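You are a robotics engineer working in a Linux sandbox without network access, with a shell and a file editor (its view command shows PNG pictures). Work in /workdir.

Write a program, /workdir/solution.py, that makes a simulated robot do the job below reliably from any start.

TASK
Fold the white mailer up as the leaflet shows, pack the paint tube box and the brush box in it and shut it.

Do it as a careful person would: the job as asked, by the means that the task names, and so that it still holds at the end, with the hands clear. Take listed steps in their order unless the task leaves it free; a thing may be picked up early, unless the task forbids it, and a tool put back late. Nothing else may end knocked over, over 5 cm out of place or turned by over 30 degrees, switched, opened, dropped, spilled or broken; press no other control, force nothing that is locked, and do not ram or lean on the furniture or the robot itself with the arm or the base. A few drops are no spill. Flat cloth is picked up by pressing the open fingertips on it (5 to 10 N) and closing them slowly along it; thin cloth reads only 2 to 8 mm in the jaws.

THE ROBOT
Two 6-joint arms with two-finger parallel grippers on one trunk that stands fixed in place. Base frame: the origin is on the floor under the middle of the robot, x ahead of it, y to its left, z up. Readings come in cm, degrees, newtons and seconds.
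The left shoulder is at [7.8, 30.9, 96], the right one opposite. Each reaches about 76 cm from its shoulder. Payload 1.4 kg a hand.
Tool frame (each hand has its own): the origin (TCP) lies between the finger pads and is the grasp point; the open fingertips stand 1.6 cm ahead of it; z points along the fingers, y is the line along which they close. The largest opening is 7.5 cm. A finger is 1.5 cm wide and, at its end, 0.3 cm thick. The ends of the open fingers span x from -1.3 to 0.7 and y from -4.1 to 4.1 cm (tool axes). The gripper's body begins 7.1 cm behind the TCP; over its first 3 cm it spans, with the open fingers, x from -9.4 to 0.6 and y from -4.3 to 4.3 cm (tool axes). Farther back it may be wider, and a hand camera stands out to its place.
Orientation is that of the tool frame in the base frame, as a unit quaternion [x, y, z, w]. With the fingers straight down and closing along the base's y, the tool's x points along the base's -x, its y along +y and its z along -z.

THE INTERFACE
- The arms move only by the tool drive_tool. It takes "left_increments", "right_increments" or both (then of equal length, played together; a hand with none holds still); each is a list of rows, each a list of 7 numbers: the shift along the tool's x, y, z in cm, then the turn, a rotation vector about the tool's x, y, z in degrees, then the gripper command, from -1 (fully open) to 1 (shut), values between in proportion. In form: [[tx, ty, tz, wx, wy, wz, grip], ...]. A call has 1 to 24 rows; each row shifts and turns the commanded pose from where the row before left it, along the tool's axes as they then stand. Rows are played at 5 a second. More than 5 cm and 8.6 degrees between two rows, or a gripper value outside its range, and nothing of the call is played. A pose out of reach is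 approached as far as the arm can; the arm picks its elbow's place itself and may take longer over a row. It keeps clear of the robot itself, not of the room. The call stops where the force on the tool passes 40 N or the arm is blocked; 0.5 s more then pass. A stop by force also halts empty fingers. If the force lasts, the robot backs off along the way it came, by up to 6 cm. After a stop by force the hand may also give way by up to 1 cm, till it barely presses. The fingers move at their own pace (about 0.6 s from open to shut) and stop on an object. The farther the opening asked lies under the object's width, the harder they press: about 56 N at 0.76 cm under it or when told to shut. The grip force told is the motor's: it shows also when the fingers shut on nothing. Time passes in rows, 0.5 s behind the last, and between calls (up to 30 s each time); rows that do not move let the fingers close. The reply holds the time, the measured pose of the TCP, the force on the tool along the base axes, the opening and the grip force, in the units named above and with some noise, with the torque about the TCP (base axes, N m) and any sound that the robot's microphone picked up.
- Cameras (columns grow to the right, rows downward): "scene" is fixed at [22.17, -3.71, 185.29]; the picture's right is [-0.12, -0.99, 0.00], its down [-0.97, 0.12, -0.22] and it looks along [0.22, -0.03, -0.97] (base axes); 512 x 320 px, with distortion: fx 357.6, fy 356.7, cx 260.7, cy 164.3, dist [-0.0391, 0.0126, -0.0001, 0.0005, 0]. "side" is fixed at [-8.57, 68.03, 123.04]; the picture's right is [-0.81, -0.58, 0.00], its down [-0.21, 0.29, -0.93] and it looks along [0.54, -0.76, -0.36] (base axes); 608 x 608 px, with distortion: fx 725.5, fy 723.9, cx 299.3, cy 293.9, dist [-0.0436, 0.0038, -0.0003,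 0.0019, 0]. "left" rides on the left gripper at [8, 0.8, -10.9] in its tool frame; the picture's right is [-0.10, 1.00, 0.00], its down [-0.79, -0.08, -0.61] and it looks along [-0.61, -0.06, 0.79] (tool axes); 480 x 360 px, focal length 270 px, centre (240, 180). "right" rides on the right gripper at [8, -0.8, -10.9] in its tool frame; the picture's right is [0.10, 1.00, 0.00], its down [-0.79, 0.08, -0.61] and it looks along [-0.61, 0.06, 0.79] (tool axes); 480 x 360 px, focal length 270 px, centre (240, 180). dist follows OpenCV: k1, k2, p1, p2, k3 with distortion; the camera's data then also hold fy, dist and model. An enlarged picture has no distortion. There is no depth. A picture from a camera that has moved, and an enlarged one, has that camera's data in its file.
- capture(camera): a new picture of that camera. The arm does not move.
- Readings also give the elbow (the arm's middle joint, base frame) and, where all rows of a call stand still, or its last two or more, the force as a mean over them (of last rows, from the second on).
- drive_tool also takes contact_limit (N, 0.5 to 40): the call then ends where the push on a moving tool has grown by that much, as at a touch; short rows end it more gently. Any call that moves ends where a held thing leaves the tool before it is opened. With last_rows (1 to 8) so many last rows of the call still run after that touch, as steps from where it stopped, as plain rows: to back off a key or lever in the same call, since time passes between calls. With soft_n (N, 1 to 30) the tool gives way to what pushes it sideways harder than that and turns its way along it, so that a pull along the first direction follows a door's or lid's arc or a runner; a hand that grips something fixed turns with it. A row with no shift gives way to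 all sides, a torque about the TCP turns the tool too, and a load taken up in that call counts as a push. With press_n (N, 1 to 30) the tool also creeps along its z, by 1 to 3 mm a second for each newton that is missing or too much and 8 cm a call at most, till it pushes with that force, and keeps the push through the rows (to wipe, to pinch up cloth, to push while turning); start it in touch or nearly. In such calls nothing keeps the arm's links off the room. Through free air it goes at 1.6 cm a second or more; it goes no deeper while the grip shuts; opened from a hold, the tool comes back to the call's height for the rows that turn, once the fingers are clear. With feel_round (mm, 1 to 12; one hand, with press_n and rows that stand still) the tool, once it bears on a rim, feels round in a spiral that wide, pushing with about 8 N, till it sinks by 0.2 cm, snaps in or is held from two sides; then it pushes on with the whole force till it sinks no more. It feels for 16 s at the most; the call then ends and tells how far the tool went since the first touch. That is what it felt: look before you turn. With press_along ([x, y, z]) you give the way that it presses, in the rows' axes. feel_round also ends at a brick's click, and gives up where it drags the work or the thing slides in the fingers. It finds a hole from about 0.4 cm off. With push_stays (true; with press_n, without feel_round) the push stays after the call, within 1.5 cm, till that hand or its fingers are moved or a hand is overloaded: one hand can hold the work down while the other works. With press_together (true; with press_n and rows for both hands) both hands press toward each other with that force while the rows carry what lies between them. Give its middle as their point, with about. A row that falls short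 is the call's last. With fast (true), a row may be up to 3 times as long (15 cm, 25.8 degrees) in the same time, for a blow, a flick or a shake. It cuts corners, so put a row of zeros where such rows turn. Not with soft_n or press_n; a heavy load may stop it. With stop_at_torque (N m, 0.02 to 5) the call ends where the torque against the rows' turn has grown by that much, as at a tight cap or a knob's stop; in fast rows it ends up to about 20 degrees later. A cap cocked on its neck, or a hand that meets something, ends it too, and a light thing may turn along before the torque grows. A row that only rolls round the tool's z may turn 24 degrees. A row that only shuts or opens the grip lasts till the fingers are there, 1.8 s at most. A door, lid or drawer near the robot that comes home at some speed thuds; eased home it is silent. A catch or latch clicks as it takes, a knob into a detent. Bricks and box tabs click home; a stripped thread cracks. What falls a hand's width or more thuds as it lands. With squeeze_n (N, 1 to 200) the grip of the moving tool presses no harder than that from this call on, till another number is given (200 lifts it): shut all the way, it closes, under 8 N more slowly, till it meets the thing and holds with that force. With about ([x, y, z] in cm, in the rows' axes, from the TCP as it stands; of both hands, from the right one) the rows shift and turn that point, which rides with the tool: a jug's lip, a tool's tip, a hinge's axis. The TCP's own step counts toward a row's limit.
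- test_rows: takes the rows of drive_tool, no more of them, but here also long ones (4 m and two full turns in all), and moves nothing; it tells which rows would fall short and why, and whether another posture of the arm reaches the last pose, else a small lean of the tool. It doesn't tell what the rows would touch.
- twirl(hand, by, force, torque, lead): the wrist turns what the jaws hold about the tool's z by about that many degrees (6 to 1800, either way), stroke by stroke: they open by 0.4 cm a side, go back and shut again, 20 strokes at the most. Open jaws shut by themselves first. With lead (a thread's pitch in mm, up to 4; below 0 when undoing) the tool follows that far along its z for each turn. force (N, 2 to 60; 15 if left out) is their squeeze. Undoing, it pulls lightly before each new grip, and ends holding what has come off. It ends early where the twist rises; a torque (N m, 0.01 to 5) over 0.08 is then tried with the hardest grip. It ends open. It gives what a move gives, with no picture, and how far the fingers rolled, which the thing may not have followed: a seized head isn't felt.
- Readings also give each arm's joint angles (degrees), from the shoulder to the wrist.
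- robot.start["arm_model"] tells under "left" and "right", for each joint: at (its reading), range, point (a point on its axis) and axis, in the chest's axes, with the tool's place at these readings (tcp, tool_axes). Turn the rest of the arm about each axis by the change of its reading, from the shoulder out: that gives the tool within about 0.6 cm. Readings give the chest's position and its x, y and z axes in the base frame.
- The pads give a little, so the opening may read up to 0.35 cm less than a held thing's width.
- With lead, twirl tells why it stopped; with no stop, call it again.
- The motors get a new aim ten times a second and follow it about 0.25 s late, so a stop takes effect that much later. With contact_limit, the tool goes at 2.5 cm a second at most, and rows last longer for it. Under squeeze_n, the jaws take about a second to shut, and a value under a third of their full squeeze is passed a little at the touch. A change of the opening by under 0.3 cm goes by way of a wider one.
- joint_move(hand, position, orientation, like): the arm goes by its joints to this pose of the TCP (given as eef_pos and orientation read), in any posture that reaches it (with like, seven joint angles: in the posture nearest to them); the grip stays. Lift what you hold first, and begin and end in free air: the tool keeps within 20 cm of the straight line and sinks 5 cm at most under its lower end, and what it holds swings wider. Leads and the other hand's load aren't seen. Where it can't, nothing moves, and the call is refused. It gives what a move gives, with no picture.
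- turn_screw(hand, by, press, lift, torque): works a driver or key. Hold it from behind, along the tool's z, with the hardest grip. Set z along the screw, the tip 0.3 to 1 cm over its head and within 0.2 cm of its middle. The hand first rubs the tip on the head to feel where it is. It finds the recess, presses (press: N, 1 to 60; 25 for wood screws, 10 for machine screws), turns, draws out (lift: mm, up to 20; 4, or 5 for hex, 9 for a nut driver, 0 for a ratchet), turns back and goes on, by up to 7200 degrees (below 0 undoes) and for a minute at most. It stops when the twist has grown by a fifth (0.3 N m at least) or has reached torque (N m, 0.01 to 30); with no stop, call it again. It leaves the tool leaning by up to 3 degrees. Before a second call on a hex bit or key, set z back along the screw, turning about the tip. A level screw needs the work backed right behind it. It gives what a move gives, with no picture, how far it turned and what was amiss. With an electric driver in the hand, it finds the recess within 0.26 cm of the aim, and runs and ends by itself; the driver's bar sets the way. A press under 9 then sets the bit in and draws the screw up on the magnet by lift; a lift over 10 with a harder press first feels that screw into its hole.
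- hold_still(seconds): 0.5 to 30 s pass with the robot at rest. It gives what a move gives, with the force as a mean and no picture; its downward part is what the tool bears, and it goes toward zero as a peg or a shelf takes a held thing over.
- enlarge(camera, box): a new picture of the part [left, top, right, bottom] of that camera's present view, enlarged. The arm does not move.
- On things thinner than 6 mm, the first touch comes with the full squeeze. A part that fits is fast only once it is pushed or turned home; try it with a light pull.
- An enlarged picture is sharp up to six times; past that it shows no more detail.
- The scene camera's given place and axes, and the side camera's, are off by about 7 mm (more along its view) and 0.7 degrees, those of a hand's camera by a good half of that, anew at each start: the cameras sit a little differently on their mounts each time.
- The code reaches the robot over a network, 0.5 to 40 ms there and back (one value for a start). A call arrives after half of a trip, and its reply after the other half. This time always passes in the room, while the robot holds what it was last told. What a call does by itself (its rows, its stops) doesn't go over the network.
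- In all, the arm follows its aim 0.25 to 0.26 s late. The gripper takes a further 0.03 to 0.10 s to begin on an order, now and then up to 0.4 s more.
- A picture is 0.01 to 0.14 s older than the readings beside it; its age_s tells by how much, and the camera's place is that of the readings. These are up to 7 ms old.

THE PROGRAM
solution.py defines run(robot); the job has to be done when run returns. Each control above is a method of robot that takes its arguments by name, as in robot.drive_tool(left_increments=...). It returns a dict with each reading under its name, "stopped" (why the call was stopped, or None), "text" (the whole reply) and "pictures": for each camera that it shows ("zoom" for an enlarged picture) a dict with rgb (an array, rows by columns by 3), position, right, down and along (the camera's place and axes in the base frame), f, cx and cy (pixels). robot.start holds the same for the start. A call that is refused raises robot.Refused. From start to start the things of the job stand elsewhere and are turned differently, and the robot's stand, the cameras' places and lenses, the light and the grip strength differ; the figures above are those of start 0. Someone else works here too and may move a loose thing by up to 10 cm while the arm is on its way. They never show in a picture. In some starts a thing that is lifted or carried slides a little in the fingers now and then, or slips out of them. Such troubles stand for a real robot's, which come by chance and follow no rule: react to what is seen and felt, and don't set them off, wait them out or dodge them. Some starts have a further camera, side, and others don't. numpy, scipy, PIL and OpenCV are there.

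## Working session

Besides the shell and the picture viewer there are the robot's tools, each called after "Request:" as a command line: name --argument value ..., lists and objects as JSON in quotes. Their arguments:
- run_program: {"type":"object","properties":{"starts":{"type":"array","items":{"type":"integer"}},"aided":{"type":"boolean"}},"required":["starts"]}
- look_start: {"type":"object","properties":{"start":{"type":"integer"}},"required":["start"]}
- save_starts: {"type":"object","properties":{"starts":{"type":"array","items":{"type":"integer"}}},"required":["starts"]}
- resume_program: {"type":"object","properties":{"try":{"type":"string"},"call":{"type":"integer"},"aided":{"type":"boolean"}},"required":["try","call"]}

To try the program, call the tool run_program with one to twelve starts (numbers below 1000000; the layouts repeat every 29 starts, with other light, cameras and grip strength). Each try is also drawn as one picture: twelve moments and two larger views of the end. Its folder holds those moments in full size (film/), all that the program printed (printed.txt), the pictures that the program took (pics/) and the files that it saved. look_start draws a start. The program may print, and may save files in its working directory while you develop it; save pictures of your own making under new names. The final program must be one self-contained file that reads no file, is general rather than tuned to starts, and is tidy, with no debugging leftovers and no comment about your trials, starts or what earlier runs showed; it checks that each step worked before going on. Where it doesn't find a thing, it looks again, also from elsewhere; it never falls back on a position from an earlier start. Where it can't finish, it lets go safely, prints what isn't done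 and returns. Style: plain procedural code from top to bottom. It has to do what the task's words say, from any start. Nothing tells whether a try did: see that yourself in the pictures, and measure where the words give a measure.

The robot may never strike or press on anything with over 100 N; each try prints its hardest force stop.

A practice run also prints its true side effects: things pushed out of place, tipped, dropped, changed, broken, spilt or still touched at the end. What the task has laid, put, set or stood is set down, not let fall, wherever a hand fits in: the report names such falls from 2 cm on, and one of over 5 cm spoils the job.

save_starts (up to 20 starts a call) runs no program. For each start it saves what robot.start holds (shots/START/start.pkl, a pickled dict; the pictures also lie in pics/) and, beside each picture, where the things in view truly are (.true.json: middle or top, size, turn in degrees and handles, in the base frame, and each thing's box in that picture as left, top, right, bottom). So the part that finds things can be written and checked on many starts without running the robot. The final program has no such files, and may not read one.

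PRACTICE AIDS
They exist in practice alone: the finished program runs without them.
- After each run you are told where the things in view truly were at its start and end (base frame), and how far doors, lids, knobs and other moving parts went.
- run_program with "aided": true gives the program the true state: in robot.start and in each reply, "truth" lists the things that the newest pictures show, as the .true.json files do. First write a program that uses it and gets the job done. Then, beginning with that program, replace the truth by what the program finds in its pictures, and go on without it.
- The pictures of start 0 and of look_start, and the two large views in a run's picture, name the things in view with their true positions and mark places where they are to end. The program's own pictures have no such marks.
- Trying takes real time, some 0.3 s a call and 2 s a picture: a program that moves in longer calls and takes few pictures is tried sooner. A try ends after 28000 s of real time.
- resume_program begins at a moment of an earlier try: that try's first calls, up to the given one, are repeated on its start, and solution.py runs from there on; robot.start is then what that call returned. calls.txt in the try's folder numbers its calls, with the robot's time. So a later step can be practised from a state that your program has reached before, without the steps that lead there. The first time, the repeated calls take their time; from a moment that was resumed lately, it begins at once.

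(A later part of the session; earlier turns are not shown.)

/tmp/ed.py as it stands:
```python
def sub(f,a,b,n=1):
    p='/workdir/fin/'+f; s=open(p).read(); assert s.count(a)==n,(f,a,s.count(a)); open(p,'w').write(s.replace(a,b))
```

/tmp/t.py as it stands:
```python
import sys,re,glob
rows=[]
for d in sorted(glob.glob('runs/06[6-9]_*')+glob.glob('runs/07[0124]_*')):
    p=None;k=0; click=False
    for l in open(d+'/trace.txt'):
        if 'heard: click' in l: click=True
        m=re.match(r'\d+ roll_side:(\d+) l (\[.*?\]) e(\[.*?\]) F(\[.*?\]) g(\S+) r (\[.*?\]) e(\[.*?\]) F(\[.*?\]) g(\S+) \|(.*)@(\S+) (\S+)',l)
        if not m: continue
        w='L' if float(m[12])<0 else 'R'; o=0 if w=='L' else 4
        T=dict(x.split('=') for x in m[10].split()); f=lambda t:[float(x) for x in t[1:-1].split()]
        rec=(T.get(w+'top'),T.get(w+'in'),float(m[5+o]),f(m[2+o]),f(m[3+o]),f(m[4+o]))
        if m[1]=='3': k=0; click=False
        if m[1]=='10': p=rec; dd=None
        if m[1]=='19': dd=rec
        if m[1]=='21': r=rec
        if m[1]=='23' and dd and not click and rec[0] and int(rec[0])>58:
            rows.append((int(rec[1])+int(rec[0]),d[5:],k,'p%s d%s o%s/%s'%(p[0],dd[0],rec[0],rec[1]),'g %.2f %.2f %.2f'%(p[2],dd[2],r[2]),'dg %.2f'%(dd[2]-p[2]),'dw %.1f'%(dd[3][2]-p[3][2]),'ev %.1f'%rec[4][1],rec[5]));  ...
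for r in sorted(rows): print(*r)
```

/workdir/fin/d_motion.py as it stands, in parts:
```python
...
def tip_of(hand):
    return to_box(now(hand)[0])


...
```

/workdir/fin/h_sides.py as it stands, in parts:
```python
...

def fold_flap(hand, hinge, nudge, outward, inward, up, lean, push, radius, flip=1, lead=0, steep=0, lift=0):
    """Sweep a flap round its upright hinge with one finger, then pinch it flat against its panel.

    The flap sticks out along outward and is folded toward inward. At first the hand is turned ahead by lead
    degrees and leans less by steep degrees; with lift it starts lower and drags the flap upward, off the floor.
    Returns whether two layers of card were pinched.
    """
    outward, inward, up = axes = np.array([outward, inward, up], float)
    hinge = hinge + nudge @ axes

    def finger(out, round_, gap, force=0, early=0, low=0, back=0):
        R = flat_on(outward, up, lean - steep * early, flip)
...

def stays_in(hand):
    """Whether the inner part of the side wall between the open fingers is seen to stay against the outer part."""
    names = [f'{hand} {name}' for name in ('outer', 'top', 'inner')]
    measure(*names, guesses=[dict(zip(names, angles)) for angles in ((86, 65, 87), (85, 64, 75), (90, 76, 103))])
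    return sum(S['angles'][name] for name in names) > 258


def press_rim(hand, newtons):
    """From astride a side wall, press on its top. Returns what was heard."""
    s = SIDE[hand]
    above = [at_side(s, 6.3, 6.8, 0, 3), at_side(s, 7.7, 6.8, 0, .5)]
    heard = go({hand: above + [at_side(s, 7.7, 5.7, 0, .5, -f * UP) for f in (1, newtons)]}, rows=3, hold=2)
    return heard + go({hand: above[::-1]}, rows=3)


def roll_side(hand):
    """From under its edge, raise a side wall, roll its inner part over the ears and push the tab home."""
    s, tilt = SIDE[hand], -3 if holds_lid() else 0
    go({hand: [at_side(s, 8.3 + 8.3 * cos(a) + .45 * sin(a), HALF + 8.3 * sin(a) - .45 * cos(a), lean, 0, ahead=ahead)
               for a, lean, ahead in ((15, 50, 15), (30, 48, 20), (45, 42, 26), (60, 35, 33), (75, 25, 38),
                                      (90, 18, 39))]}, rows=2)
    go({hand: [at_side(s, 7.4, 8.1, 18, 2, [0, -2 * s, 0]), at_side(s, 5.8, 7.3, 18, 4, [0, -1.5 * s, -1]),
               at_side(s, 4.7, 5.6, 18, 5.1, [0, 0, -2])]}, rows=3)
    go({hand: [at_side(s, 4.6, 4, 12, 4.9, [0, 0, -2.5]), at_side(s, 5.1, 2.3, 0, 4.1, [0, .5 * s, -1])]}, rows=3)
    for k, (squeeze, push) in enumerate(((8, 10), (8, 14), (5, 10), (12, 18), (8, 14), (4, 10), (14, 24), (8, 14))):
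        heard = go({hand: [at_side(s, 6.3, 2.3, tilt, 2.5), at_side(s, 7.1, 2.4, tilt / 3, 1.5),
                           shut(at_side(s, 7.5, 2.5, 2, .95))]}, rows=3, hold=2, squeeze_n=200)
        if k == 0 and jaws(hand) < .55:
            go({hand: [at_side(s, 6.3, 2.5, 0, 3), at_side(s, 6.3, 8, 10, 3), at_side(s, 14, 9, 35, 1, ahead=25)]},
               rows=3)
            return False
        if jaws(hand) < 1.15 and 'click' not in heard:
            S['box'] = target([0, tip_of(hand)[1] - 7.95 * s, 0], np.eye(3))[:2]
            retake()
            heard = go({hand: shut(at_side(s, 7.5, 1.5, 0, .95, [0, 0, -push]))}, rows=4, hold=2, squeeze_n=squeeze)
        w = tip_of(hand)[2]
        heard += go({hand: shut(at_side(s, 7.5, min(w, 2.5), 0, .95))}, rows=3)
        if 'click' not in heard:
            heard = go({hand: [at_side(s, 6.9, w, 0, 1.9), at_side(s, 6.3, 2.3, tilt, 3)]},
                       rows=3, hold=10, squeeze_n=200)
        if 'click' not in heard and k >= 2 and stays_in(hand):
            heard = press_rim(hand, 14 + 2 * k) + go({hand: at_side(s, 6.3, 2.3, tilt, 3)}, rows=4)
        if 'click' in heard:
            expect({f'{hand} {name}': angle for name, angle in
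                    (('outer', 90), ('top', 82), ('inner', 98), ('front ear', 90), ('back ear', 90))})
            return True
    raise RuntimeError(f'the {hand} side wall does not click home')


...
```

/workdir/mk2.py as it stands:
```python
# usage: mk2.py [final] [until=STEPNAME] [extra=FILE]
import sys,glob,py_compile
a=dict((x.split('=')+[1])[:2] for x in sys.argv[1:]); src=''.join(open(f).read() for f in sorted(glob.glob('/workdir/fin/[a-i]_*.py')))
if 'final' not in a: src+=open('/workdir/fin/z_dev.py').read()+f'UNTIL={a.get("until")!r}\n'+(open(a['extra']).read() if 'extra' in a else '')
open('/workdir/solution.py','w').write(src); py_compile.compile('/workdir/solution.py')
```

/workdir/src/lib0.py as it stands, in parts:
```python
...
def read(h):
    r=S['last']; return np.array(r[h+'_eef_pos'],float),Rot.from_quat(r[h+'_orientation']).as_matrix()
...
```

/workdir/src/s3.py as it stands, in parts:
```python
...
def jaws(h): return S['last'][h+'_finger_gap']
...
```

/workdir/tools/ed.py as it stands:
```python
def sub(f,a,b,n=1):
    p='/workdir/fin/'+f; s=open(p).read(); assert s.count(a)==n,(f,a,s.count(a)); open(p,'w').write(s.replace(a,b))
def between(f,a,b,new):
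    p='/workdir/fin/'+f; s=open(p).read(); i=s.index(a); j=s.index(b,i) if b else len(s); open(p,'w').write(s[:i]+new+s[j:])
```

```bash
cd /workdir && sed -i "s/06\[6-9\]/06[689]/" /tmp/t.py && python3 /tmp/t.py
```

```text
128 068_start60 0 p86 d86 o63/65 g 0.94 1.07 1.07 dg 0.13 dw -0.6 ev -0.6 [0.0, 1.0, 2.0]
129 072_start60 1 p60 d54 o61/68 g 0.00 0.00 0.00 dg 0.00 dw -1.0 ev -0.8 [3.0, 1.0, 1.0]
138 070_start60 0 p75 d74 o61/77 g 1.03 1.09 1.08 dg 0.06 dw -0.6 ev -0.6 [-1.0, 1.0, 2.0]
139 072_start60 0 p77 d74 o66/73 g 1.10 1.15 1.15 dg 0.05 dw -0.5 ev -0.7 [-1.0, 1.0, 2.0]
148 074_start74 0 p67 d69 o62/86 g 0.88 0.91 0.91 dg 0.03 dw 0.0 ev -0.6 [0.0, 2.0, 2.0]
148 074_start76 0 p67 d69 o63/85 g 0.86 0.88 0.88 dg 0.02 dw 0.0 ev 0.6 [-1.0, -1.0, 2.0]
148 074_start76 1 p65 d66 o62/86 g 0.86 0.87 0.87 dg 0.01 dw -0.3 ev 0.6 [-1.0, -1.0, 1.0]
149 072_start76 0 p67 d68 o64/85 g 0.88 0.85 0.85 dg -0.03 dw -0.2 ev 0.6 [-1.0, -1.0, 0.0]
150 068_start42 0 p67 d68 o65/85 g 0.89 0.85 0.85 dg -0.04 dw -0.4 ev -0.6 [0.0, 1.0, 1.0]
150 069_start30 0 p66 d68 o64/86 g 0.87 0.88 0.88 dg 0.01 dw -0.2 ev 0.6 [-1.0, -1.0, 0.0]
150 071_start74 0 p65 d68 o61/89 g 0.90 0.83 0.83 dg -0.07 dw -0.2 ev -0.5 [-1.0, 0.0, 1.0]
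150 074_start89 0 p68 d70 o66/84 g 0.86 0.90 0.90 dg 0.04 dw -0.1 ev -0.6 [-1.0, 0.0, 0.0]
152 068_start32 1 p66 d68 o64/88 g 0.89 0.89 0.89 dg 0.00 dw -0.4 ev 0.6 [1.0, 1.0, 1.0]
152 070_start61 0 p65 d67 o64/88 g 0.86 0.86 0.86 dg 0.00 dw -0.4 ev -0.7 [-1.0, 1.0, 0.0]
152 071_start69 0 p64 d65 o62/90 g 0.88 0.88 0.88 dg 0.00 dw -0.4 ev 0.5 [0.0, -1.0, 1.0]
153 066_start15 0 p67 d68 o66/87 g 0.87 0.86 0.86 dg -0.01 dw -0.4 ev 0.5 [-1.0, 0.0, 1.0]
153 068_start32 0 p68 d69 o66/87 g 0.87 0.88 0.88 dg 0.01 dw -0.3 ev 0.6 [0.0, 1.0, 1.0]
153 068_start42 1 p66 d67 o65/88 g 0.87 0.86 0.86 dg -0.01 dw -0.7 ev -0.5 [0.0, 1.0, 1.0]
153 069_start32 0 p66 d67 o65/88 g 0.86 0.88 0.88 dg 0.02 dw -0.3 ev -0.6 [-1.0, 1.0, 2.0]
153 069_start43 1 p66 d68 o64/89 g 0.88 0.85 0.85 dg -0.03 dw -0.4 ev 0.5 [-2.0, -1.0, 0.0]
153 069_start43 2 p66 d68 o64/89 g 0.86 0.86 0.86 dg 0.00 dw -0.3 ev 0.5 [-1.0, -1.0, 1.0]
153 074_start64 0 p65 d67 o65/88 g 0.81 0.89 0.89 dg 0.08 dw -0.1 ev 0.7 [-1.0, 0.0, 2.0]
154 068_start32 0 p64 d66 o65/89 g 0.88 0.87 0.87 dg -0.01 dw -0.4 ev -0.5 [-1.0, 0.0, 1.0]
154 069_start33 0 p65 d67 o64/90 g 0.88 0.88 0.88 dg 0.00 dw -0.4 ev -0.6 [0.0, 1.0, 1.0]
154 069_start43 0 p64 d66 o64/90 g 0.88 0.86 0.86 dg -0.02 dw -0.3 ev 0.5 [-1.0, 0.0, 1.0]
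154 074_start74 0 p68 d69 o65/89 g 0.84 0.90 0.90 dg 0.06 dw 0.1 ev 0.7 [-1.0, -2.0, 1.0]
155 068_start32 3 p67 d68 o66/89 g 0.86 0.86 0.86 dg 0.00 dw -0.5 ev 0.5 [0.0, 0.0, 0.0]
156 068_start32 2 p68 d69 o66/90 g 0.86 0.87 0.87 dg 0.01 dw -0.3 ev 0.4 [-1.0, -1.0, 0.0]
156 071_start62 0 p69 d70 o68/88 g 0.90 0.87 0.87 dg -0.03 dw -0.4 ev 0.5 [0.0, 0.0, 1.0]
156 071_start74 0 p68 d70 o65/91 g 0.87 0.90 0.90 dg 0.03 dw -0.6 ev 0.5 [1.0, 1.0, 0.0]
158 068_start60 0 p69 d70 o68/90 g 0.90 0.92 0.92 dg 0.02 dw -0.8 ev 0.4 [0.0, 0.0, 0.0]
158 071_start60 0 p68 d70 o67/91 g 0.85 0.88 0.87 dg 0.03 dw -0.8 ev 0.6 [0.0, 0.0, 0.0]
159 071_start67 0 p68 d72 o67/92 g 0.90 0.90 0.90 dg 0.00 dw -0.6 ev -0.5 [-1.0, 0.0, 0.0]
159 071_start67 1 p66 d67 o64/95 g 0.91 0.85 0.85 dg -0.06 dw -0.9 ev -0.4 [0.0, 0.0, -1.0]
159 074_start64 0 p71 d73 o64/95 g 0.92 0.96 0.94 dg 0.04 dw -0.1 ev -0.3 [-1.0, 0.0, 0.0]
160 071_start69 0 p68 d69 o67/93 g 0.88 0.83 0.83 dg -0.05 dw -0.8 ev -0.5 [0.0, 0.0, -1.0]
160 074_start74 1 p69 d71 o64/96 g 0.87 0.90 0.90 dg 0.03 dw -0.5 ev 0.3 [0.0, 0.0, 0.0]
161 074_start76 0 p69 d70 o69/92 g 0.86 0.94 0.94 dg 0.08 dw 0.0 ev -0.4 [-1.0, 0.0, 1.0]
161 074_start89 0 p69 d70 o65/96 g 0.89 0.88 0.88 dg -0.01 dw -0.2 ev 0.3 [0.0, 1.0, 1.0]
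165 070_start89 0 p69 d74 o67/98 g 0.89 0.92 0.92 dg 0.03 dw -0.7 ev 0.1 [1.0, 1.0, -2.0]
178 074_start89 1 p65 d76 o76/102 g 0.86 0.91 0.91 dg 0.05 dw -0.6 ev -0.1 [-1.0, 2.0, 0.0]
179 068_start42 0 p70 d76 o76/103 g 0.89 0.93 0.93 dg 0.04 dw -0.6 ev 0.1 [0.0, -1.0, 0.0]
179 068_start48 0 p69 d77 o77/102 g 0.84 0.96 0.96 dg 0.12 dw -0.8 ev 0.1 [0.0, 0.0, 0.0]
179 069_start38 0 p69 d76 o76/103 g 0.84 0.92 0.92 dg 0.08 dw -0.7 ev 0.1 [0.0, 0.0, 0.0]
179 069_start39 0 p68 d77 o78/101 g 0.84 0.92 0.92 dg 0.08 dw -1.0 ev 0.0 [-1.0, 0.0, -1.0]
179 070_start89 1 p68 d75 o78/101 g 0.86 0.90 0.90 dg 0.04 dw -1.0 ev 0.0 [1.0, 0.0, -1.0]
179 070_start89 2 p78 d79 o78/101 g 0.89 0.94 0.94 dg 0.05 dw -0.9 ev 0.0 [-1.0, 0.0, -1.0]
179 071_start59 0 p69 d76 o77/102 g 0.87 0.91 0.91 dg 0.04 dw -0.7 ev -0.2 [0.0, 0.0, -1.0]
179 071_start60 1 p69 d79 o78/101 g 0.89 0.94 0.94 dg 0.05 dw -1.1 ev 0.3 [0.0, -1.0, 0.0]
179 071_start60 2 p78 d78 o77/102 g 0.86 0.93 0.92 dg 0.07 dw -0.8 ev 0.1 [0.0, 0.0, 0.0]
179 071_start67 0 p66 d76 o76/103 g 0.86 0.91 0.91 dg 0.05 dw -0.4 ev 0.0 [0.0, -1.0, 0.0]
179 071_start67 2 p69 d73 o73/106 g 0.88 0.96 0.96 dg 0.08 dw -0.7 ev 0.0 [1.0, 0.0, 0.0]
179 071_start67 3 p73 d79 o78/101 g 0.87 0.96 0.88 dg 0.09 dw -1.1 ev -0.1 [0.0, 0.0, -1.0]
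179 071_start67 4 p78 d78 o77/102 g 0.87 0.95 0.94 dg 0.08 dw -0.8 ev -0.0 [0.0, 0.0, 0.0]
179 071_start67 5 p77 d78 o77/102 g 0.88 0.97 0.95 dg 0.09 dw -0.9 ev -0.1 [1.0, 0.0, -1.0]
179 071_start68 0 p69 d77 o77/102 g 0.87 0.90 0.90 dg 0.03 dw -1.0 ev 0.1 [0.0, 1.0, 0.0]
179 071_start69 1 p68 d78 o77/102 g 0.84 0.95 0.94 dg 0.11 dw -1.4 ev -0.2 [0.0, 0.0, 0.0]
179 071_start69 2 p78 d78 o78/101 g 0.86 0.98 0.94 dg 0.12 dw -1.1 ev -0.2 [0.0, 0.0, 0.0]
179 071_start74 1 p70 d74 o74/105 g 0.86 0.91 0.91 dg 0.05 dw -0.8 ev 0.2 [0.0, 1.0, -1.0]
179 071_start74 2 p74 d75 o74/105 g 0.87 0.94 0.94 dg 0.07 dw -0.7 ev 0.3 [1.0, 0.0, 0.0]
179 071_start74 3 p74 d78 o77/102 g 0.88 0.95 0.93 dg 0.07 dw -1.1 ev 0.1 [1.0, -1.0, 0.0]
179 071_start74 4 p76 d77 o76/103 g 0.87 0.91 0.91 dg 0.04 dw -0.8 ev 0.2 [0.0, -1.0, -1.0]
179 071_start74 5 p76 d76 o75/104 g 0.90 0.98 0.93 dg 0.08 dw -0.9 ev 0.3 [1.0, 0.0, 0.0]
179 072_start74 0 p70 d74 o76/103 g 0.87 0.93 0.93 dg 0.06 dw -0.6 ev 0.3 [0.0, 0.0, 0.0]
179 072_start89 0 p68 d73 o75/104 g 0.90 0.92 0.92 dg 0.02 dw -1.0 ev 0.1 [-1.0, 0.0, 0.0]
179 072_start89 1 p76 d77 o79/100 g 0.89 0.90 0.90 dg 0.01 dw -1.2 ev 0.1 [1.0, 1.0, -1.0]
179 074_start64 1 p63 d77 o77/102 g 0.85 0.95 0.95 dg 0.10 dw -0.5 ev 0.5 [-1.0, 0.0, 0.0]
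179 074_start64 2 p72 d78 o78/101 g 0.81 0.97 0.89 dg 0.16 dw -1.3 ev 0.4 [1.0, 1.0, 0.0]
179 074_start74 1 p64 d79 o79/100 g 0.88 0.93 0.93 dg 0.05 dw -0.5 ev -0.1 [-1.0, 1.0, 0.0]
179 074_start76 1 p68 d70 o72/107 g 0.87 0.93 0.93 dg 0.06 dw -0.9 ev 0.3 [0.0, 0.0, -1.0]
179 074_start89 1 p68 d69 o73/106 g 0.90 0.90 0.91 dg 0.00 dw -0.8 ev -0.0 [0.0, 0.0, -1.0]
179 074_start89 2 p73 d77 o77/102 g 0.83 0.91 0.91 dg 0.08 dw -1.0 ev 0.1 [-1.0, 0.0, 0.0]
179 074_start89 3 p77 d78 o78/101 g 0.87 0.91 0.91 dg 0.04 dw -0.8 ev 0.0 [0.0, -1.0, -1.0]
```

```bash
cd /workdir && cat > /tmp/e1.py <<'EOF'
exec(open('/workdir/tools/ed.py').read())
between('h_sides.py','def stays_in(','def press_rim(','')
sub('h_sides.py','''    for k, (squeeze, push) in enumerate(((8, 10), (8, 14), (5, 10), (12, 18), (8, 14), (4, 10), (14, 24), (8, 14))):
''','''    widths = []
    for k, (squeeze, push) in enumerate(TAB_PUSHES):
''')
sub('h_sides.py',"        w = tip_of(hand)[2]\n","        w = tip_of(hand)[2]\n        widths.append(jaws(hand))\n")
sub('h_sides.py',"        if 'click' not in heard and k >= 2 and stays_in(hand):\n","        half_in = k >= 2 and .905 < np.mean(widths[-3:]) < 1.02  # a tab that has found its slot spreads the wall\n        if 'click' not in heard and (half_in or k == len(TAB_PUSHES) - 1):\n")
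sub('h_sides.py',"\n\n\ndef fold_flap(","\nTAB_PUSHES = ((8, 10), (8, 14), (5, 10), (12, 18), (8, 14), (4, 10), (12, 22), (8, 14))  # squeeze and push, in N\n\n\ndef fold_flap(")
EOF
python3 /tmp/e1.py; python3 mk2.py
```

```text
(no output)
```

Request:
run_program --starts '[87,60,76,88,91,92,93,94,95,96,97,103]' --aided true

```text
start 87: the program ran to its end; ended at 528 s after 339 calls; force stops 0; side effects: none; picture: runs/075_start87/film.png
truly, at the start (base frame, cm): white mailer middle [41.1, -4.9, 74.1], turned -91.0 degrees; paint tube box middle [55.9, -25.3, 76.0], turned -133.0 degrees; white mailer inside top [41.5, -4.9, 74.3], turned -91.0 degrees; brush box middle [56.6, 11.4, 75.5], turned -61.0 degrees; sponge middle [60.0, 76.0, 92.6]; measuring jug middle [72.0, 60.0, 98.2], turned 100.0 degrees; white mailer right inner wall middle [40.9, -21.2, 74.1], turned to 0.0 degrees (shut 90.0, open 0.0); top sink unit drawer middle [64.7, 73.1, 78.7], slid to 0.0 (shut 0.0, open 47.5); white mailer left inner wall middle [41.3, 11.4, 74.1], turned to -0.0 degrees (shut 90.0, open 0.0); white mailer right wall top middle [40.9, -18.5, 74.1], turned to -0.0 degrees (shut 90.0, open 0.0)
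truly, at the end (base frame, cm): white mailer middle [40.5, 6.4, 74.1], turned -93.0 degrees; paint tube box middle [38.9, 5.8, 76.3], turned -94.0 degrees; white mailer inside top [40.9, 6.4, 74.3], turned -93.0 degrees; brush box middle [42.5, 6.5, 75.8], turned -94.0 degrees; white mailer right wall top middle [40.0, -1.6, 79.1], turned to 80.1 degrees (shut 90.0, open 0.0); white mailer left wall top middle [40.9, 14.4, 79.1], turned to 84.8 degrees (shut 90.0, open 0.0); white mailer right outer wall middle [40.0, -1.9, 76.6], turned to 89.5 degrees (shut 90.0, open 0.0); white mailer right lid wing middle [40.2, -0.7, 77.1], turned to 92.6 degrees (shut 90.0, open 0.0); white mailer right inner wall middle [40.0, -1.2, 76.8], turned to 99.0 degrees (shut 90.0, open 0.0); white mailer right front ear middle [37.4, -1.4, 76.5], turned to 89.3 degrees (shut 90.0, open 0.0); white mailer left outer wall middle [41.0, 14.8, 76.6], turned to 89.4 degrees (shut 90.0, open 0.0); white mailer left lid wing middle [41.0, 13.5, 77.1], turned to 92.7 degrees (shut 90.0, open 0.0); white mailer left inner wall middle [40.9, 14.1, 76.7], turned to 94.3 degrees (shut 90.0, open 0.0); white mailer right back ear middle [42.5, -1.7, 76.4], turned to 89.3 degrees (shut 90.0, open 0.0); white mailer left front ear middle [38.4, 14.6, 76.5], turned to 89.3 degrees (shut 90.0, open 0.0); white mailer left back ear middle [43.4, 14.3, 76.4], turned to 89.3 degrees (shut 90.0, open 0.0)
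truly, parts that move: white mailer right inner wall turns from 90 (shut) to 0 (open) degrees: 0 at the start, 0 to 111.8 on the way, 99 at the end; top sink unit drawer slides from 0 (shut) to 475 (open) mm: 0 at the start, 0 to 0 on the way, 0 at the end; white mailer left inner wall turns from 90 (shut) to 0 (open) degrees: -0 at the start, -0 to 114.4 on the way, 94.3 at the end; white mailer right wall top turns from 90 (shut) to 0 (open) degrees: -0 at the start, -0 to 96.9 on the way, 80.1 at the end; white mailer right front ear turns from 90 (shut) to 0 (open) degrees: -0 at the start, -1 to 172 on the way, 89.3 at the end; white mailer right outer wall turns from 90 (shut) to 0 (open) degrees: -0 at the start, -1.8 to 90.3 on the way, 89.5 at the end; white mailer left front ear turns from 90 (shut) to 0 (open) degrees: -0 at the start, -13.3 to 172 on the way, 89.3 at the end; white mailer front wall turns from 90 (shut) to 0 (open) degrees: 0 at the start, 0 to 142.9 on the way, 89.2 at the end
The mailer is folded, packed and shut.

start 60: the program ran to its end; ended at 434 s after 242 calls; force stops 0; side effects: none; picture: runs/075_start60/film.png
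truly, at the start (base frame, cm): white mailer middle [48.6, 7.9, 74.1], turned -111.0 degrees; paint tube box middle [59.6, -8.8, 76.0], turned -159.0 degrees; white mailer inside top [48.9, 7.8, 74.3], turned -111.0 degrees; brush box middle [48.8, 35.7, 75.5], turned -42.0 degrees; white mailer right inner wall middle [42.8, -7.3, 74.1], turned to -0.0 degrees (shut 90.0, open 0.0); white mailer left front ear middle [45.8, 19.5, 74.1], turned to -0.0 degrees (shut 90.0, open 0.0); white mailer right wall top middle [43.8, -4.8, 74.1], turned to -0.0 degrees (shut 90.0, open 0.0)
truly, at the end (base frame, cm): white mailer middle [39.2, 11.9, 74.1], turned -80.0 degrees; paint tube box middle [54.6, -35.7, 76.0], turned -179.0 degrees; white mailer inside top [39.6, 12.0, 74.3], turned -80.0 degrees; brush box middle [55.4, 41.2, 75.5], turned 1.0 degrees; white mailer left wall top middle [37.8, 19.8, 79.1], turned to 83.1 degrees (shut 90.0, open 0.0); white mailer left lid wing middle [42.7, 21.6, 83.3], turned to 1.0 degrees (shut 90.0, open 0.0); white mailer right lid wing middle [45.8, 4.0, 83.3], turned to 0.3 degrees (shut 90.0, open 0.0); white mailer right inner wall middle [40.8, 3.0, 79.3], turned to 71.3 degrees (shut 90.0, open 0.0); white mailer left front ear middle [35.0, 19.3, 76.6], turned to 89.2 degrees (shut 90.0, open 0.0); white mailer left inner wall middle [37.9, 19.4, 76.8], turned to 96.0 degrees (shut 90.0, open 0.0); white mailer tuck flap middle [44.8, 12.9, 89.6], turned to -0.3 degrees (shut 90.0, open 0.0); white mailer left outer wall middle [37.8, 20.1, 76.6], turned to 89.4 degrees (shut 90.0, open 0.0); white mailer right wall top middle [41.2, 0.8, 78.4], turned to 41.1 degrees (shut 90.0, open 0.0); white mailer lid middle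 [44.2, 12.8, 83.3], turned to -0.6 degrees (shut 90.0, open 0.0); white mailer right front ear middle [37.8, 3.7, 76.6], turned to 93.5 degrees (shut 90.0, open 0.0); white mailer front wall middle [34.6, 11.1, 76.5], turned to 83.0 degrees (shut 90.0, open 0.0)
truly, parts that move: white mailer right inner wall turns from 90 (shut) to 0 (open) degrees: -0 at the start, -0 to 121.7 on the way, 71.3 at the end; white mailer left front ear turns from 90 (shut) to 0 (open) degrees: -0 at the start, -5.1 to 172 on the way, 89.2 at the end; white mailer right wall top turns from 90 (shut) to 0 (open) degrees: -0 at the start, -0 to 87.8 on the way, 41.1 at the end; white mailer front wall turns from 90 (shut) to 0 (open) degrees: 0 at the start, 0 to 138.5 on the way, 83 at the end; white mailer right front ear turns from 90 (shut) to 0 (open) degrees: -0 at the start, -1 to 172 on the way, 93.5 at the end; white mailer left outer wall turns from 90 (shut) to 0 (open) degrees: -0 at the start, -0 to 90.6 on the way, 89.4 at the end; white mailer left wall top turns from 90 (shut) to 0 (open) degrees: -0 at the start, -0 to 89.2 on the way, 83.1 at the end; white mailer left inner wall turns from 90 (shut) to 0 (open) degrees: 0 at the start, 0 to 113.9 on the way, 96 at the end
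228 roll_side:20 TEXT ['stopped in row 10 (right hand): the arm was blocked; the commanded
229 roll_side:20 TEXT ['stopped in row 16 (right hand): the arm was blocked; the commanded
236 press_rim:4 TEXT ["right hand out of reach, approached as far as the arm can: row 18 (
237 press_rim:4 TEXT ["right hand out of reach, approached as far as the arm can: row 20 (
Stopped: the right side wall does not click home. Not done: roll the other side wall, pack the two boxes, fold the wings, fold the tuck flap, shut the lid

start 76: the program ran to its end; ended at 553 s after 352 calls; force stops 1, the hardest at 40 N; side effects: none; picture: runs/075_start76/film.png
truly, at the start (base frame, cm): white mailer middle [33.4, 14.0, 74.1], turned -117.0 degrees; paint tube box middle [56.4, -4.9, 76.0], turned -140.0 degrees; white mailer inside top [33.8, 13.8, 74.3], turned -117.0 degrees; brush box middle [54.0, 27.9, 75.5], turned -34.0 degrees; white mailer left front ear middle [32.0, 25.8, 74.1], turned to -0.0 degrees (shut 90.0, open 0.0); white mailer left outer wall middle [38.4, 23.6, 74.1], turned to -0.0 degrees (shut 90.0, open 0.0); white mailer front wall middle [27.4, 17.1, 74.1], turned to 0.0 degrees (shut 90.0, open 0.0); white mailer left wall top middle [39.7, 26.1, 74.1], turned to -0.0 degrees (shut 90.0, open 0.0); white mailer left inner wall middle [40.9, 28.5, 74.1], turned to -0.0 degrees (shut 90.0, open 0.0); white mailer left back ear middle [43.9, 19.7, 74.1], turned to 0.0 degrees (shut 90.0, open 0.0); white mailer back wall middle [39.5, 10.8, 74.1], turned to -0.0 degrees (shut 90.0, open 0.0); white mailer right front ear middle [23.0, 8.3, 74.1], turned to -0.0 degrees (shut 90.0, open 0.0); white mailer right outer wall middle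 [28.5, 4.4, 74.1], turned to -0.0 degrees (shut 90.0, open 0.0); white mailer left lid wing middle [49.6, 15.7, 74.1], turned to 0.0 degrees (shut 90.0, open 0.0); white mailer lid middle [45.5, 7.8, 74.1], turned to -0.0 degrees (shut 90.0, open 0.0); white mailer right back ear middle [34.9, 2.2, 74.1], turned to 0.0 degrees (shut 90.0, open 0.0)
truly, at the end (base frame, cm): white mailer middle [40.0, 6.5, 74.1], turned -95.0 degrees; paint tube box middle [38.6, 6.7, 76.3], turned -97.0 degrees; white mailer inside top [40.4, 6.5, 74.3], turned -95.0 degrees; brush box middle [42.0, 6.5, 75.8], turned -97.0 degrees; white mailer right wall top middle [39.3, -1.4, 79.1], turned to 84.9 degrees (shut 90.0, open 0.0); white mailer left wall top middle [40.8, 14.5, 79.1], turned to 79.2 degrees (shut 90.0, open 0.0); white mailer right outer wall middle [39.2, -1.8, 76.6], turned to 89.4 degrees (shut 90.0, open 0.0); white mailer right lid wing middle [39.5, -0.5, 77.1], turned to 93.7 degrees (shut 90.0, open 0.0); white mailer left outer wall middle [40.8, 14.9, 76.6], turned to 89.5 degrees (shut 90.0, open 0.0); white mailer right inner wall middle [39.3, -1.1, 76.7], turned to 94.3 degrees (shut 90.0, open 0.0); white mailer right front ear middle [36.7, -1.2, 76.5], turned to 89.3 degrees (shut 90.0, open 0.0); white mailer left lid wing middle [40.8, 13.6, 77.1], turned to 92.7 degrees (shut 90.0, open 0.0); white mailer left inner wall middle [40.8, 14.2, 76.8], turned to 99.8 degrees (shut 90.0, open 0.0); white mailer left front ear middle [38.2, 14.8, 76.5], turned to 89.4 degrees (shut 90.0, open 0.0); white mailer left back ear middle [43.3, 14.3, 76.4], turned to 89.4 degrees (shut 90.0, open 0.0); white mailer right back ear middle [41.7, -1.7, 76.4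], turned to 89.3 degrees (shut 90.0, open 0.0)
truly, parts that move: white mailer left front ear turns from 90 (shut) to 0 (open) degrees: -0 at the start, -8.8 to 172 on the way, 89.4 at the end; white mailer left outer wall turns from 90 (shut) to 0 (open) degrees: -0 at the start, -1.9 to 90.6 on the way, 89.5 at the end; white mailer front wall turns from 90 (shut) to 0 (open) degrees: 0 at the start, 0 to 140.8 on the way, 89 at the end; white mailer left wall top turns from 90 (shut) to 0 (open) degrees: -0 at the start, -0.7 to 91.8 on the way, 79.2 at the end; white mailer left inner wall turns from 90 (shut) to 0 (open) degrees: -0 at the start, -0 to 110.7 on the way, 99.8 at the end; white mailer left back ear turns from 90 (shut) to 0 (open) degrees: 0 at the start, -12.1 to 172 on the way, 89.4 at the end; white mailer back wall turns from 90 (shut) to 0 (open) degrees: -0 at the start, -0 to 142 on the way, 91.5 at the end; white mailer right front ear turns from 90 (shut) to 0 (open) degrees: -0 at the start, -8.8 to 172.1 on the way, 89.3 at the end
96 take_front:9 TEXT ['stopped in row 2 (right hand): the force on the tool passed its lim
128 FLAP MISSED fold_ear:9
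The mailer is folded, packed and shut.

start 88: the program ran to its end; ended at 518 s after 322 calls; force stops 0; side effects: none; picture: runs/075_start88/film.png
truly, at the start (base frame, cm): white mailer middle [46.3, 4.8, 74.1], turned -89.0 degrees; paint tube box middle [60.0, -15.5, 76.0], turned -118.0 degrees; white mailer inside top [46.7, 4.8, 74.3], turned -89.0 degrees; brush box middle [59.7, 21.8, 75.5], turned -52.0 degrees; white mailer left inner wall middle [46.1, 21.1, 74.1], turned to -0.0 degrees (shut 90.0, open 0.0); white mailer right inner wall middle [46.5, -11.5, 74.1], turned to 0.0 degrees (shut 90.0, open 0.0); white mailer left wall top middle [46.2, 18.4, 74.1], turned to -0.0 degrees (shut 90.0, open 0.0)
truly, at the end (base frame, cm): white mailer middle [41.3, 6.3, 74.1], turned -89.0 degrees; paint tube box middle [39.9, 6.2, 76.3], turned -88.0 degrees; white mailer inside top [41.7, 6.3, 74.3], turned -89.0 degrees; brush box middle [43.5, 6.5, 75.8], turned -89.0 degrees; white mailer right wall top middle [41.5, -1.7, 79.1], turned to 83.2 degrees (shut 90.0, open 0.0); white mailer left wall top middle [41.1, 14.3, 79.1], turned to 80.6 degrees (shut 90.0, open 0.0); white mailer right outer wall middle [41.5, -2.0, 76.6], turned to 89.4 degrees (shut 90.0, open 0.0); white mailer right lid wing middle [41.6, -0.8, 77.1], turned to 93.5 degrees (shut 90.0, open 0.0); white mailer right inner wall middle [41.5, -1.3, 76.8], turned to 95.9 degrees (shut 90.0, open 0.0); white mailer right front ear middle [38.9, -1.8, 76.5], turned to 89.3 degrees (shut 90.0, open 0.0); white mailer left outer wall middle [41.1, 14.7, 76.6], turned to 89.5 degrees (shut 90.0, open 0.0); white mailer left lid wing middle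 [41.3, 13.4, 77.1], turned to 92.6 degrees (shut 90.0, open 0.0); white mailer left inner wall middle [41.1, 14.0, 76.8], turned to 98.5 degrees (shut 90.0, open 0.0); white mailer right back ear middle [44.0, -1.6, 76.4], turned to 89.3 degrees (shut 90.0, open 0.0); white mailer left front ear middle [38.5, 14.3, 76.5], turned to 89.4 degrees (shut 90.0, open 0.0); white mailer left back ear middle [43.6, 14.4, 76.4], turned to 89.3 degrees (shut 90.0, open 0.0)
truly, parts that move: white mailer left inner wall turns from 90 (shut) to 0 (open) degrees: -0 at the start, -0 to 109.8 on the way, 98.5 at the end; white mailer right inner wall turns from 90 (shut) to 0 (open) degrees: 0 at the start, 0 to 112.6 on the way, 95.9 at the end; white mailer left wall top turns from 90 (shut) to 0 (open) degrees: -0 at the start, -0 to 95.9 on the way, 80.6 at the end; white mailer left front ear turns from 90 (shut) to 0 (open) degrees: -0 at the start, -1 to 172 on the way, 89.4 at the end; white mailer left outer wall turns from 90 (shut) to 0 (open) degrees: -0 at the start, -1.8 to 90.6 on the way, 89.5 at the end; white mailer right front ear turns from 90 (shut) to 0 (open) degrees: -0 at the start, -13.4 to 172 on the way, 89.3 at the end; white mailer front wall turns from 90 (shut) to 0 (open) degrees: 0 at the start, 0 to 142.9 on the way, 89.2 at the end; white mailer right wall top turns from 90 (shut) to 0 (open) degrees: -0 at the start, -0 to 95.9 on the way, 83.2 at the end
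The mailer is folded, packed and shut.

start 91: the program ran to its end; ended at 543 s after 340 calls; force stops 0; side effects: none; picture: runs/075_start91/film.png
truly, at the start (base frame, cm): white mailer middle [32.0, 8.4, 74.1], turned -80.0 degrees; paint tube box middle [50.8, -8.7, 76.0], turned -134.0 degrees; white mailer inside top [32.4, 8.5, 74.3], turned -80.0 degrees; brush box middle [40.5, 28.4, 75.5], turned -17.0 degrees; white mailer left inner wall middle [29.1, 24.5, 74.1], turned to -0.0 degrees (shut 90.0, open 0.0); white mailer left wall top middle [29.6, 21.8, 74.1], turned to -0.0 degrees (shut 90.0, open 0.0); white mailer left outer wall middle [30.1, 19.1, 74.1], turned to -0.0 degrees (shut 90.0, open 0.0); white mailer left back ear middle [36.8, 19.3, 74.1], turned to 0.0 degrees (shut 90.0, open 0.0); white mailer left front ear middle [23.7, 17.0, 74.1], turned to -0.0 degrees (shut 90.0, open 0.0); white mailer left lid wing middle [43.8, 19.6, 74.1], turned to 0.0 degrees (shut 90.0, open 0.0); white mailer back wall middle [38.7, 9.6, 74.1], turned to -0.0 degrees (shut 90.0, open 0.0); white mailer front wall middle [25.2, 7.3, 74.1], turned to 0.0 degrees (shut 90.0, open 0.0); white mailer lid middle [45.3, 10.8, 74.1], turned to -0.0 degrees (shut 90.0, open 0.0); white mailer tuck flap middle [51.5, 11.9, 74.1], turned to -0.0 degrees (shut 90.0, open 0.0); white mailer right back ear middle [40.3, -0.1, 74.1], turned to 0.0 degrees (shut 90.0, open 0.0); white mailer right front ear middle [27.1, -2.4, 74.1], turned to -0.0 degrees (shut 90.0, open 0.0)
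truly, at the end (base frame, cm): white mailer middle [40.2, 6.3, 74.1], turned -95.0 degrees; paint tube box middle [38.5, 5.9, 76.3], turned -96.0 degrees; white mailer inside top [40.6, 6.2, 74.3], turned -95.0 degrees; brush box middle [41.9, 5.9, 75.8], turned -96.0 degrees; white mailer right wall top middle [39.4, -1.7, 79.1], turned to 79.7 degrees (shut 90.0, open 0.0); white mailer left wall top middle [40.9, 14.3, 79.1], turned to 82.7 degrees (shut 90.0, open 0.0); white mailer right outer wall middle [39.4, -2.0, 76.6], turned to 89.5 degrees (shut 90.0, open 0.0); white mailer left outer wall middle [40.9, 14.6, 76.6], turned to 89.4 degrees (shut 90.0, open 0.0); white mailer right lid wing middle [39.7, -0.8, 77.1], turned to 92.6 degrees (shut 90.0, open 0.0); white mailer right inner wall middle [39.5, -1.3, 76.8], turned to 99.3 degrees (shut 90.0, open 0.0); white mailer left lid wing middle [41.0, 13.4, 77.1], turned to 92.6 degrees (shut 90.0, open 0.0); white mailer right front ear middle [36.9, -1.5, 76.4], turned to 89.3 degrees (shut 90.0, open 0.0); white mailer left inner wall middle [40.9, 13.9, 76.8], turned to 96.4 degrees (shut 90.0, open 0.0); white mailer left front ear middle [38.4, 14.5, 76.4], turned to 89.3 degrees (shut 90.0, open 0.0); white mailer left back ear middle [43.4, 14.0, 76.4], turned to 89.3 degrees (shut 90.0, open 0.0); white mailer right back ear middle [42.0, -1.9, 76.4], turned to 89.3 degrees (shut 90.0, open 0.0)
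truly, parts that move: white mailer left inner wall turns from 90 (shut) to 0 (open) degrees: -0 at the start, -0 to 114.8 on the way, 96.4 at the end; white mailer left wall top turns from 90 (shut) to 0 (open) degrees: -0 at the start, -0 to 92.5 on the way, 82.7 at the end; white mailer left outer wall turns from 90 (shut) to 0 (open) degrees: -0 at the start, -0 to 90.6 on the way, 89.4 at the end; white mailer left back ear turns from 90 (shut) to 0 (open) degrees: 0 at the start, -10.5 to 172 on the way, 89.3 at the end; white mailer left front ear turns from 90 (shut) to 0 (open) degrees: -0 at the start, -11 to 172 on the way, 89.3 at the end; white mailer left lid wing turns from 90 (shut) to 0 (open) degrees: 0 at the start, -1.3 to 172 on the way, 92.6 at the end; white mailer back wall turns from 90 (shut) to 0 (open) degrees: -0 at the start, -0.1 to 141.2 on the way, 90.6 at the end; white mailer front wall turns from 90 (shut) to 0 (open) degrees: 0 at the start, 0 to 141.8 on the way, 89.8 at the end
The mailer is folded, packed and shut.

start 92: the program ran to its end; ended at 519 s after 326 calls; force stops 0; side effects: none; picture: runs/075_start92/film.png
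truly, at the start (base frame, cm): white mailer middle [37.4, 7.3, 74.1], turned -88.0 degrees; paint tube box middle [51.8, -10.6, 76.0], turned -152.0 degrees; white mailer inside top [37.8, 7.3, 74.3], turned -88.0 degrees; brush box middle [51.3, 28.3, 75.5], turned -32.0 degrees; white mailer left inner wall middle [36.8, 23.5, 74.1], turned to -0.0 degrees (shut 90.0, open 0.0); white mailer left wall top middle [36.9, 20.8, 74.1], turned to -0.0 degrees (shut 90.0, open 0.0); white mailer left outer wall middle [37.0, 18.1, 74.1], turned to -0.0 degrees (shut 90.0, open 0.0); white mailer left front ear middle [30.3, 16.9, 74.1], turned to -0.0 degrees (shut 90.0, open 0.0); white mailer left back ear middle [43.7, 17.4, 74.1], turned to 0.0 degrees (shut 90.0, open 0.0); white mailer left lid wing middle [50.6, 16.7, 74.1], turned to 0.0 degrees (shut 90.0, open 0.0); white mailer front wall middle [30.6, 7.0, 74.1], turned to 0.0 degrees (shut 90.0, open 0.0); white mailer back wall middle [44.2, 7.5, 74.1], turned to -0.0 degrees (shut 90.0, open 0.0); white mailer lid middle [50.9, 7.8, 74.1], turned to -0.0 degrees (shut 90.0, open 0.0); white mailer tuck flap middle [57.2, 8.0, 74.1], turned to -0.0 degrees (shut 90.0, open 0.0); white mailer right front ear middle [31.1, -2.8, 74.1], turned to -0.0 degrees (shut 90.0, open 0.0); white mailer right outer wall middle [37.8, -3.5, 74.1], turned to -0.0 degrees (shut 90.0, open 0.0)
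truly, at the end (base frame, cm): white mailer middle [39.8, 6.4, 74.1], turned -93.0 degrees; paint tube box middle [38.4, 6.3, 76.3], turned -94.0 degrees; white mailer inside top [40.2, 6.4, 74.3], turned -93.0 degrees; brush box middle [41.9, 6.2, 75.8], turned -95.0 degrees; white mailer left wall top middle [40.2, 14.4, 79.1], turned to 80.7 degrees (shut 90.0, open 0.0); white mailer right wall top middle [39.4, -1.6, 79.1], turned to 86.0 degrees (shut 90.0, open 0.0); white mailer left outer wall middle [40.2, 14.7, 76.6], turned to 89.5 degrees (shut 90.0, open 0.0); white mailer right outer wall middle [39.4, -1.9, 76.6], turned to 89.4 degrees (shut 90.0, open 0.0); white mailer left lid wing middle [40.3, 13.5, 77.1], turned to 92.6 degrees (shut 90.0, open 0.0); white mailer left inner wall middle [40.2, 14.0, 76.8], turned to 98.4 degrees (shut 90.0, open 0.0); white mailer right lid wing middle [39.6, -0.7, 77.1], turned to 92.7 degrees (shut 90.0, open 0.0); white mailer right inner wall middle [39.4, -1.2, 76.7], turned to 93.1 degrees (shut 90.0, open 0.0); white mailer left back ear middle [42.7, 14.3, 76.4], turned to 89.3 degrees (shut 90.0, open 0.0); white mailer left front ear middle [37.6, 14.5, 76.5], turned to 89.4 degrees (shut 90.0, open 0.0); white mailer right back ear middle [41.9, -1.7, 76.4], turned to 89.3 degrees (shut 90.0, open 0.0); white mailer lid middle [39.9, 6.4, 78.8], turned to 92.0 degrees (shut 90.0, open 0.0)
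truly, parts that move: white mailer left inner wall turns from 90 (shut) to 0 (open) degrees: -0 at the start, -0 to 109.6 on the way, 98.4 at the end; white mailer left wall top turns from 90 (shut) to 0 (open) degrees: -0 at the start, -0 to 94.3 on the way, 80.7 at the end; white mailer left outer wall turns from 90 (shut) to 0 (open) degrees: -0 at the start, -1.7 to 90.7 on the way, 89.5 at the end; white mailer left front ear turns from 90 (shut) to 0 (open) degrees: -0 at the start, -1 to 172 on the way, 89.4 at the end; white mailer left back ear turns from 90 (shut) to 0 (open) degrees: 0 at the start, -12 to 172.1 on the way, 89.3 at the end; white mailer left lid wing turns from 90 (shut) to 0 (open) degrees: 0 at the start, -0.8 to 172 on the way, 92.6 at the end; white mailer front wall turns from 90 (shut) to 0 (open) degrees: 0 at the start, 0 to 142.2 on the way, 89.4 at the end; white mailer back wall turns from 90 (shut) to 0 (open) degrees: -0 at the start, -0 to 141.9 on the way, 91.1 at the end
The mailer is folded, packed and shut.

start 93: the program ran to its end; ended at 530 s after 336 calls; force stops 0; side effects: none; picture: runs/075_start93/film.png
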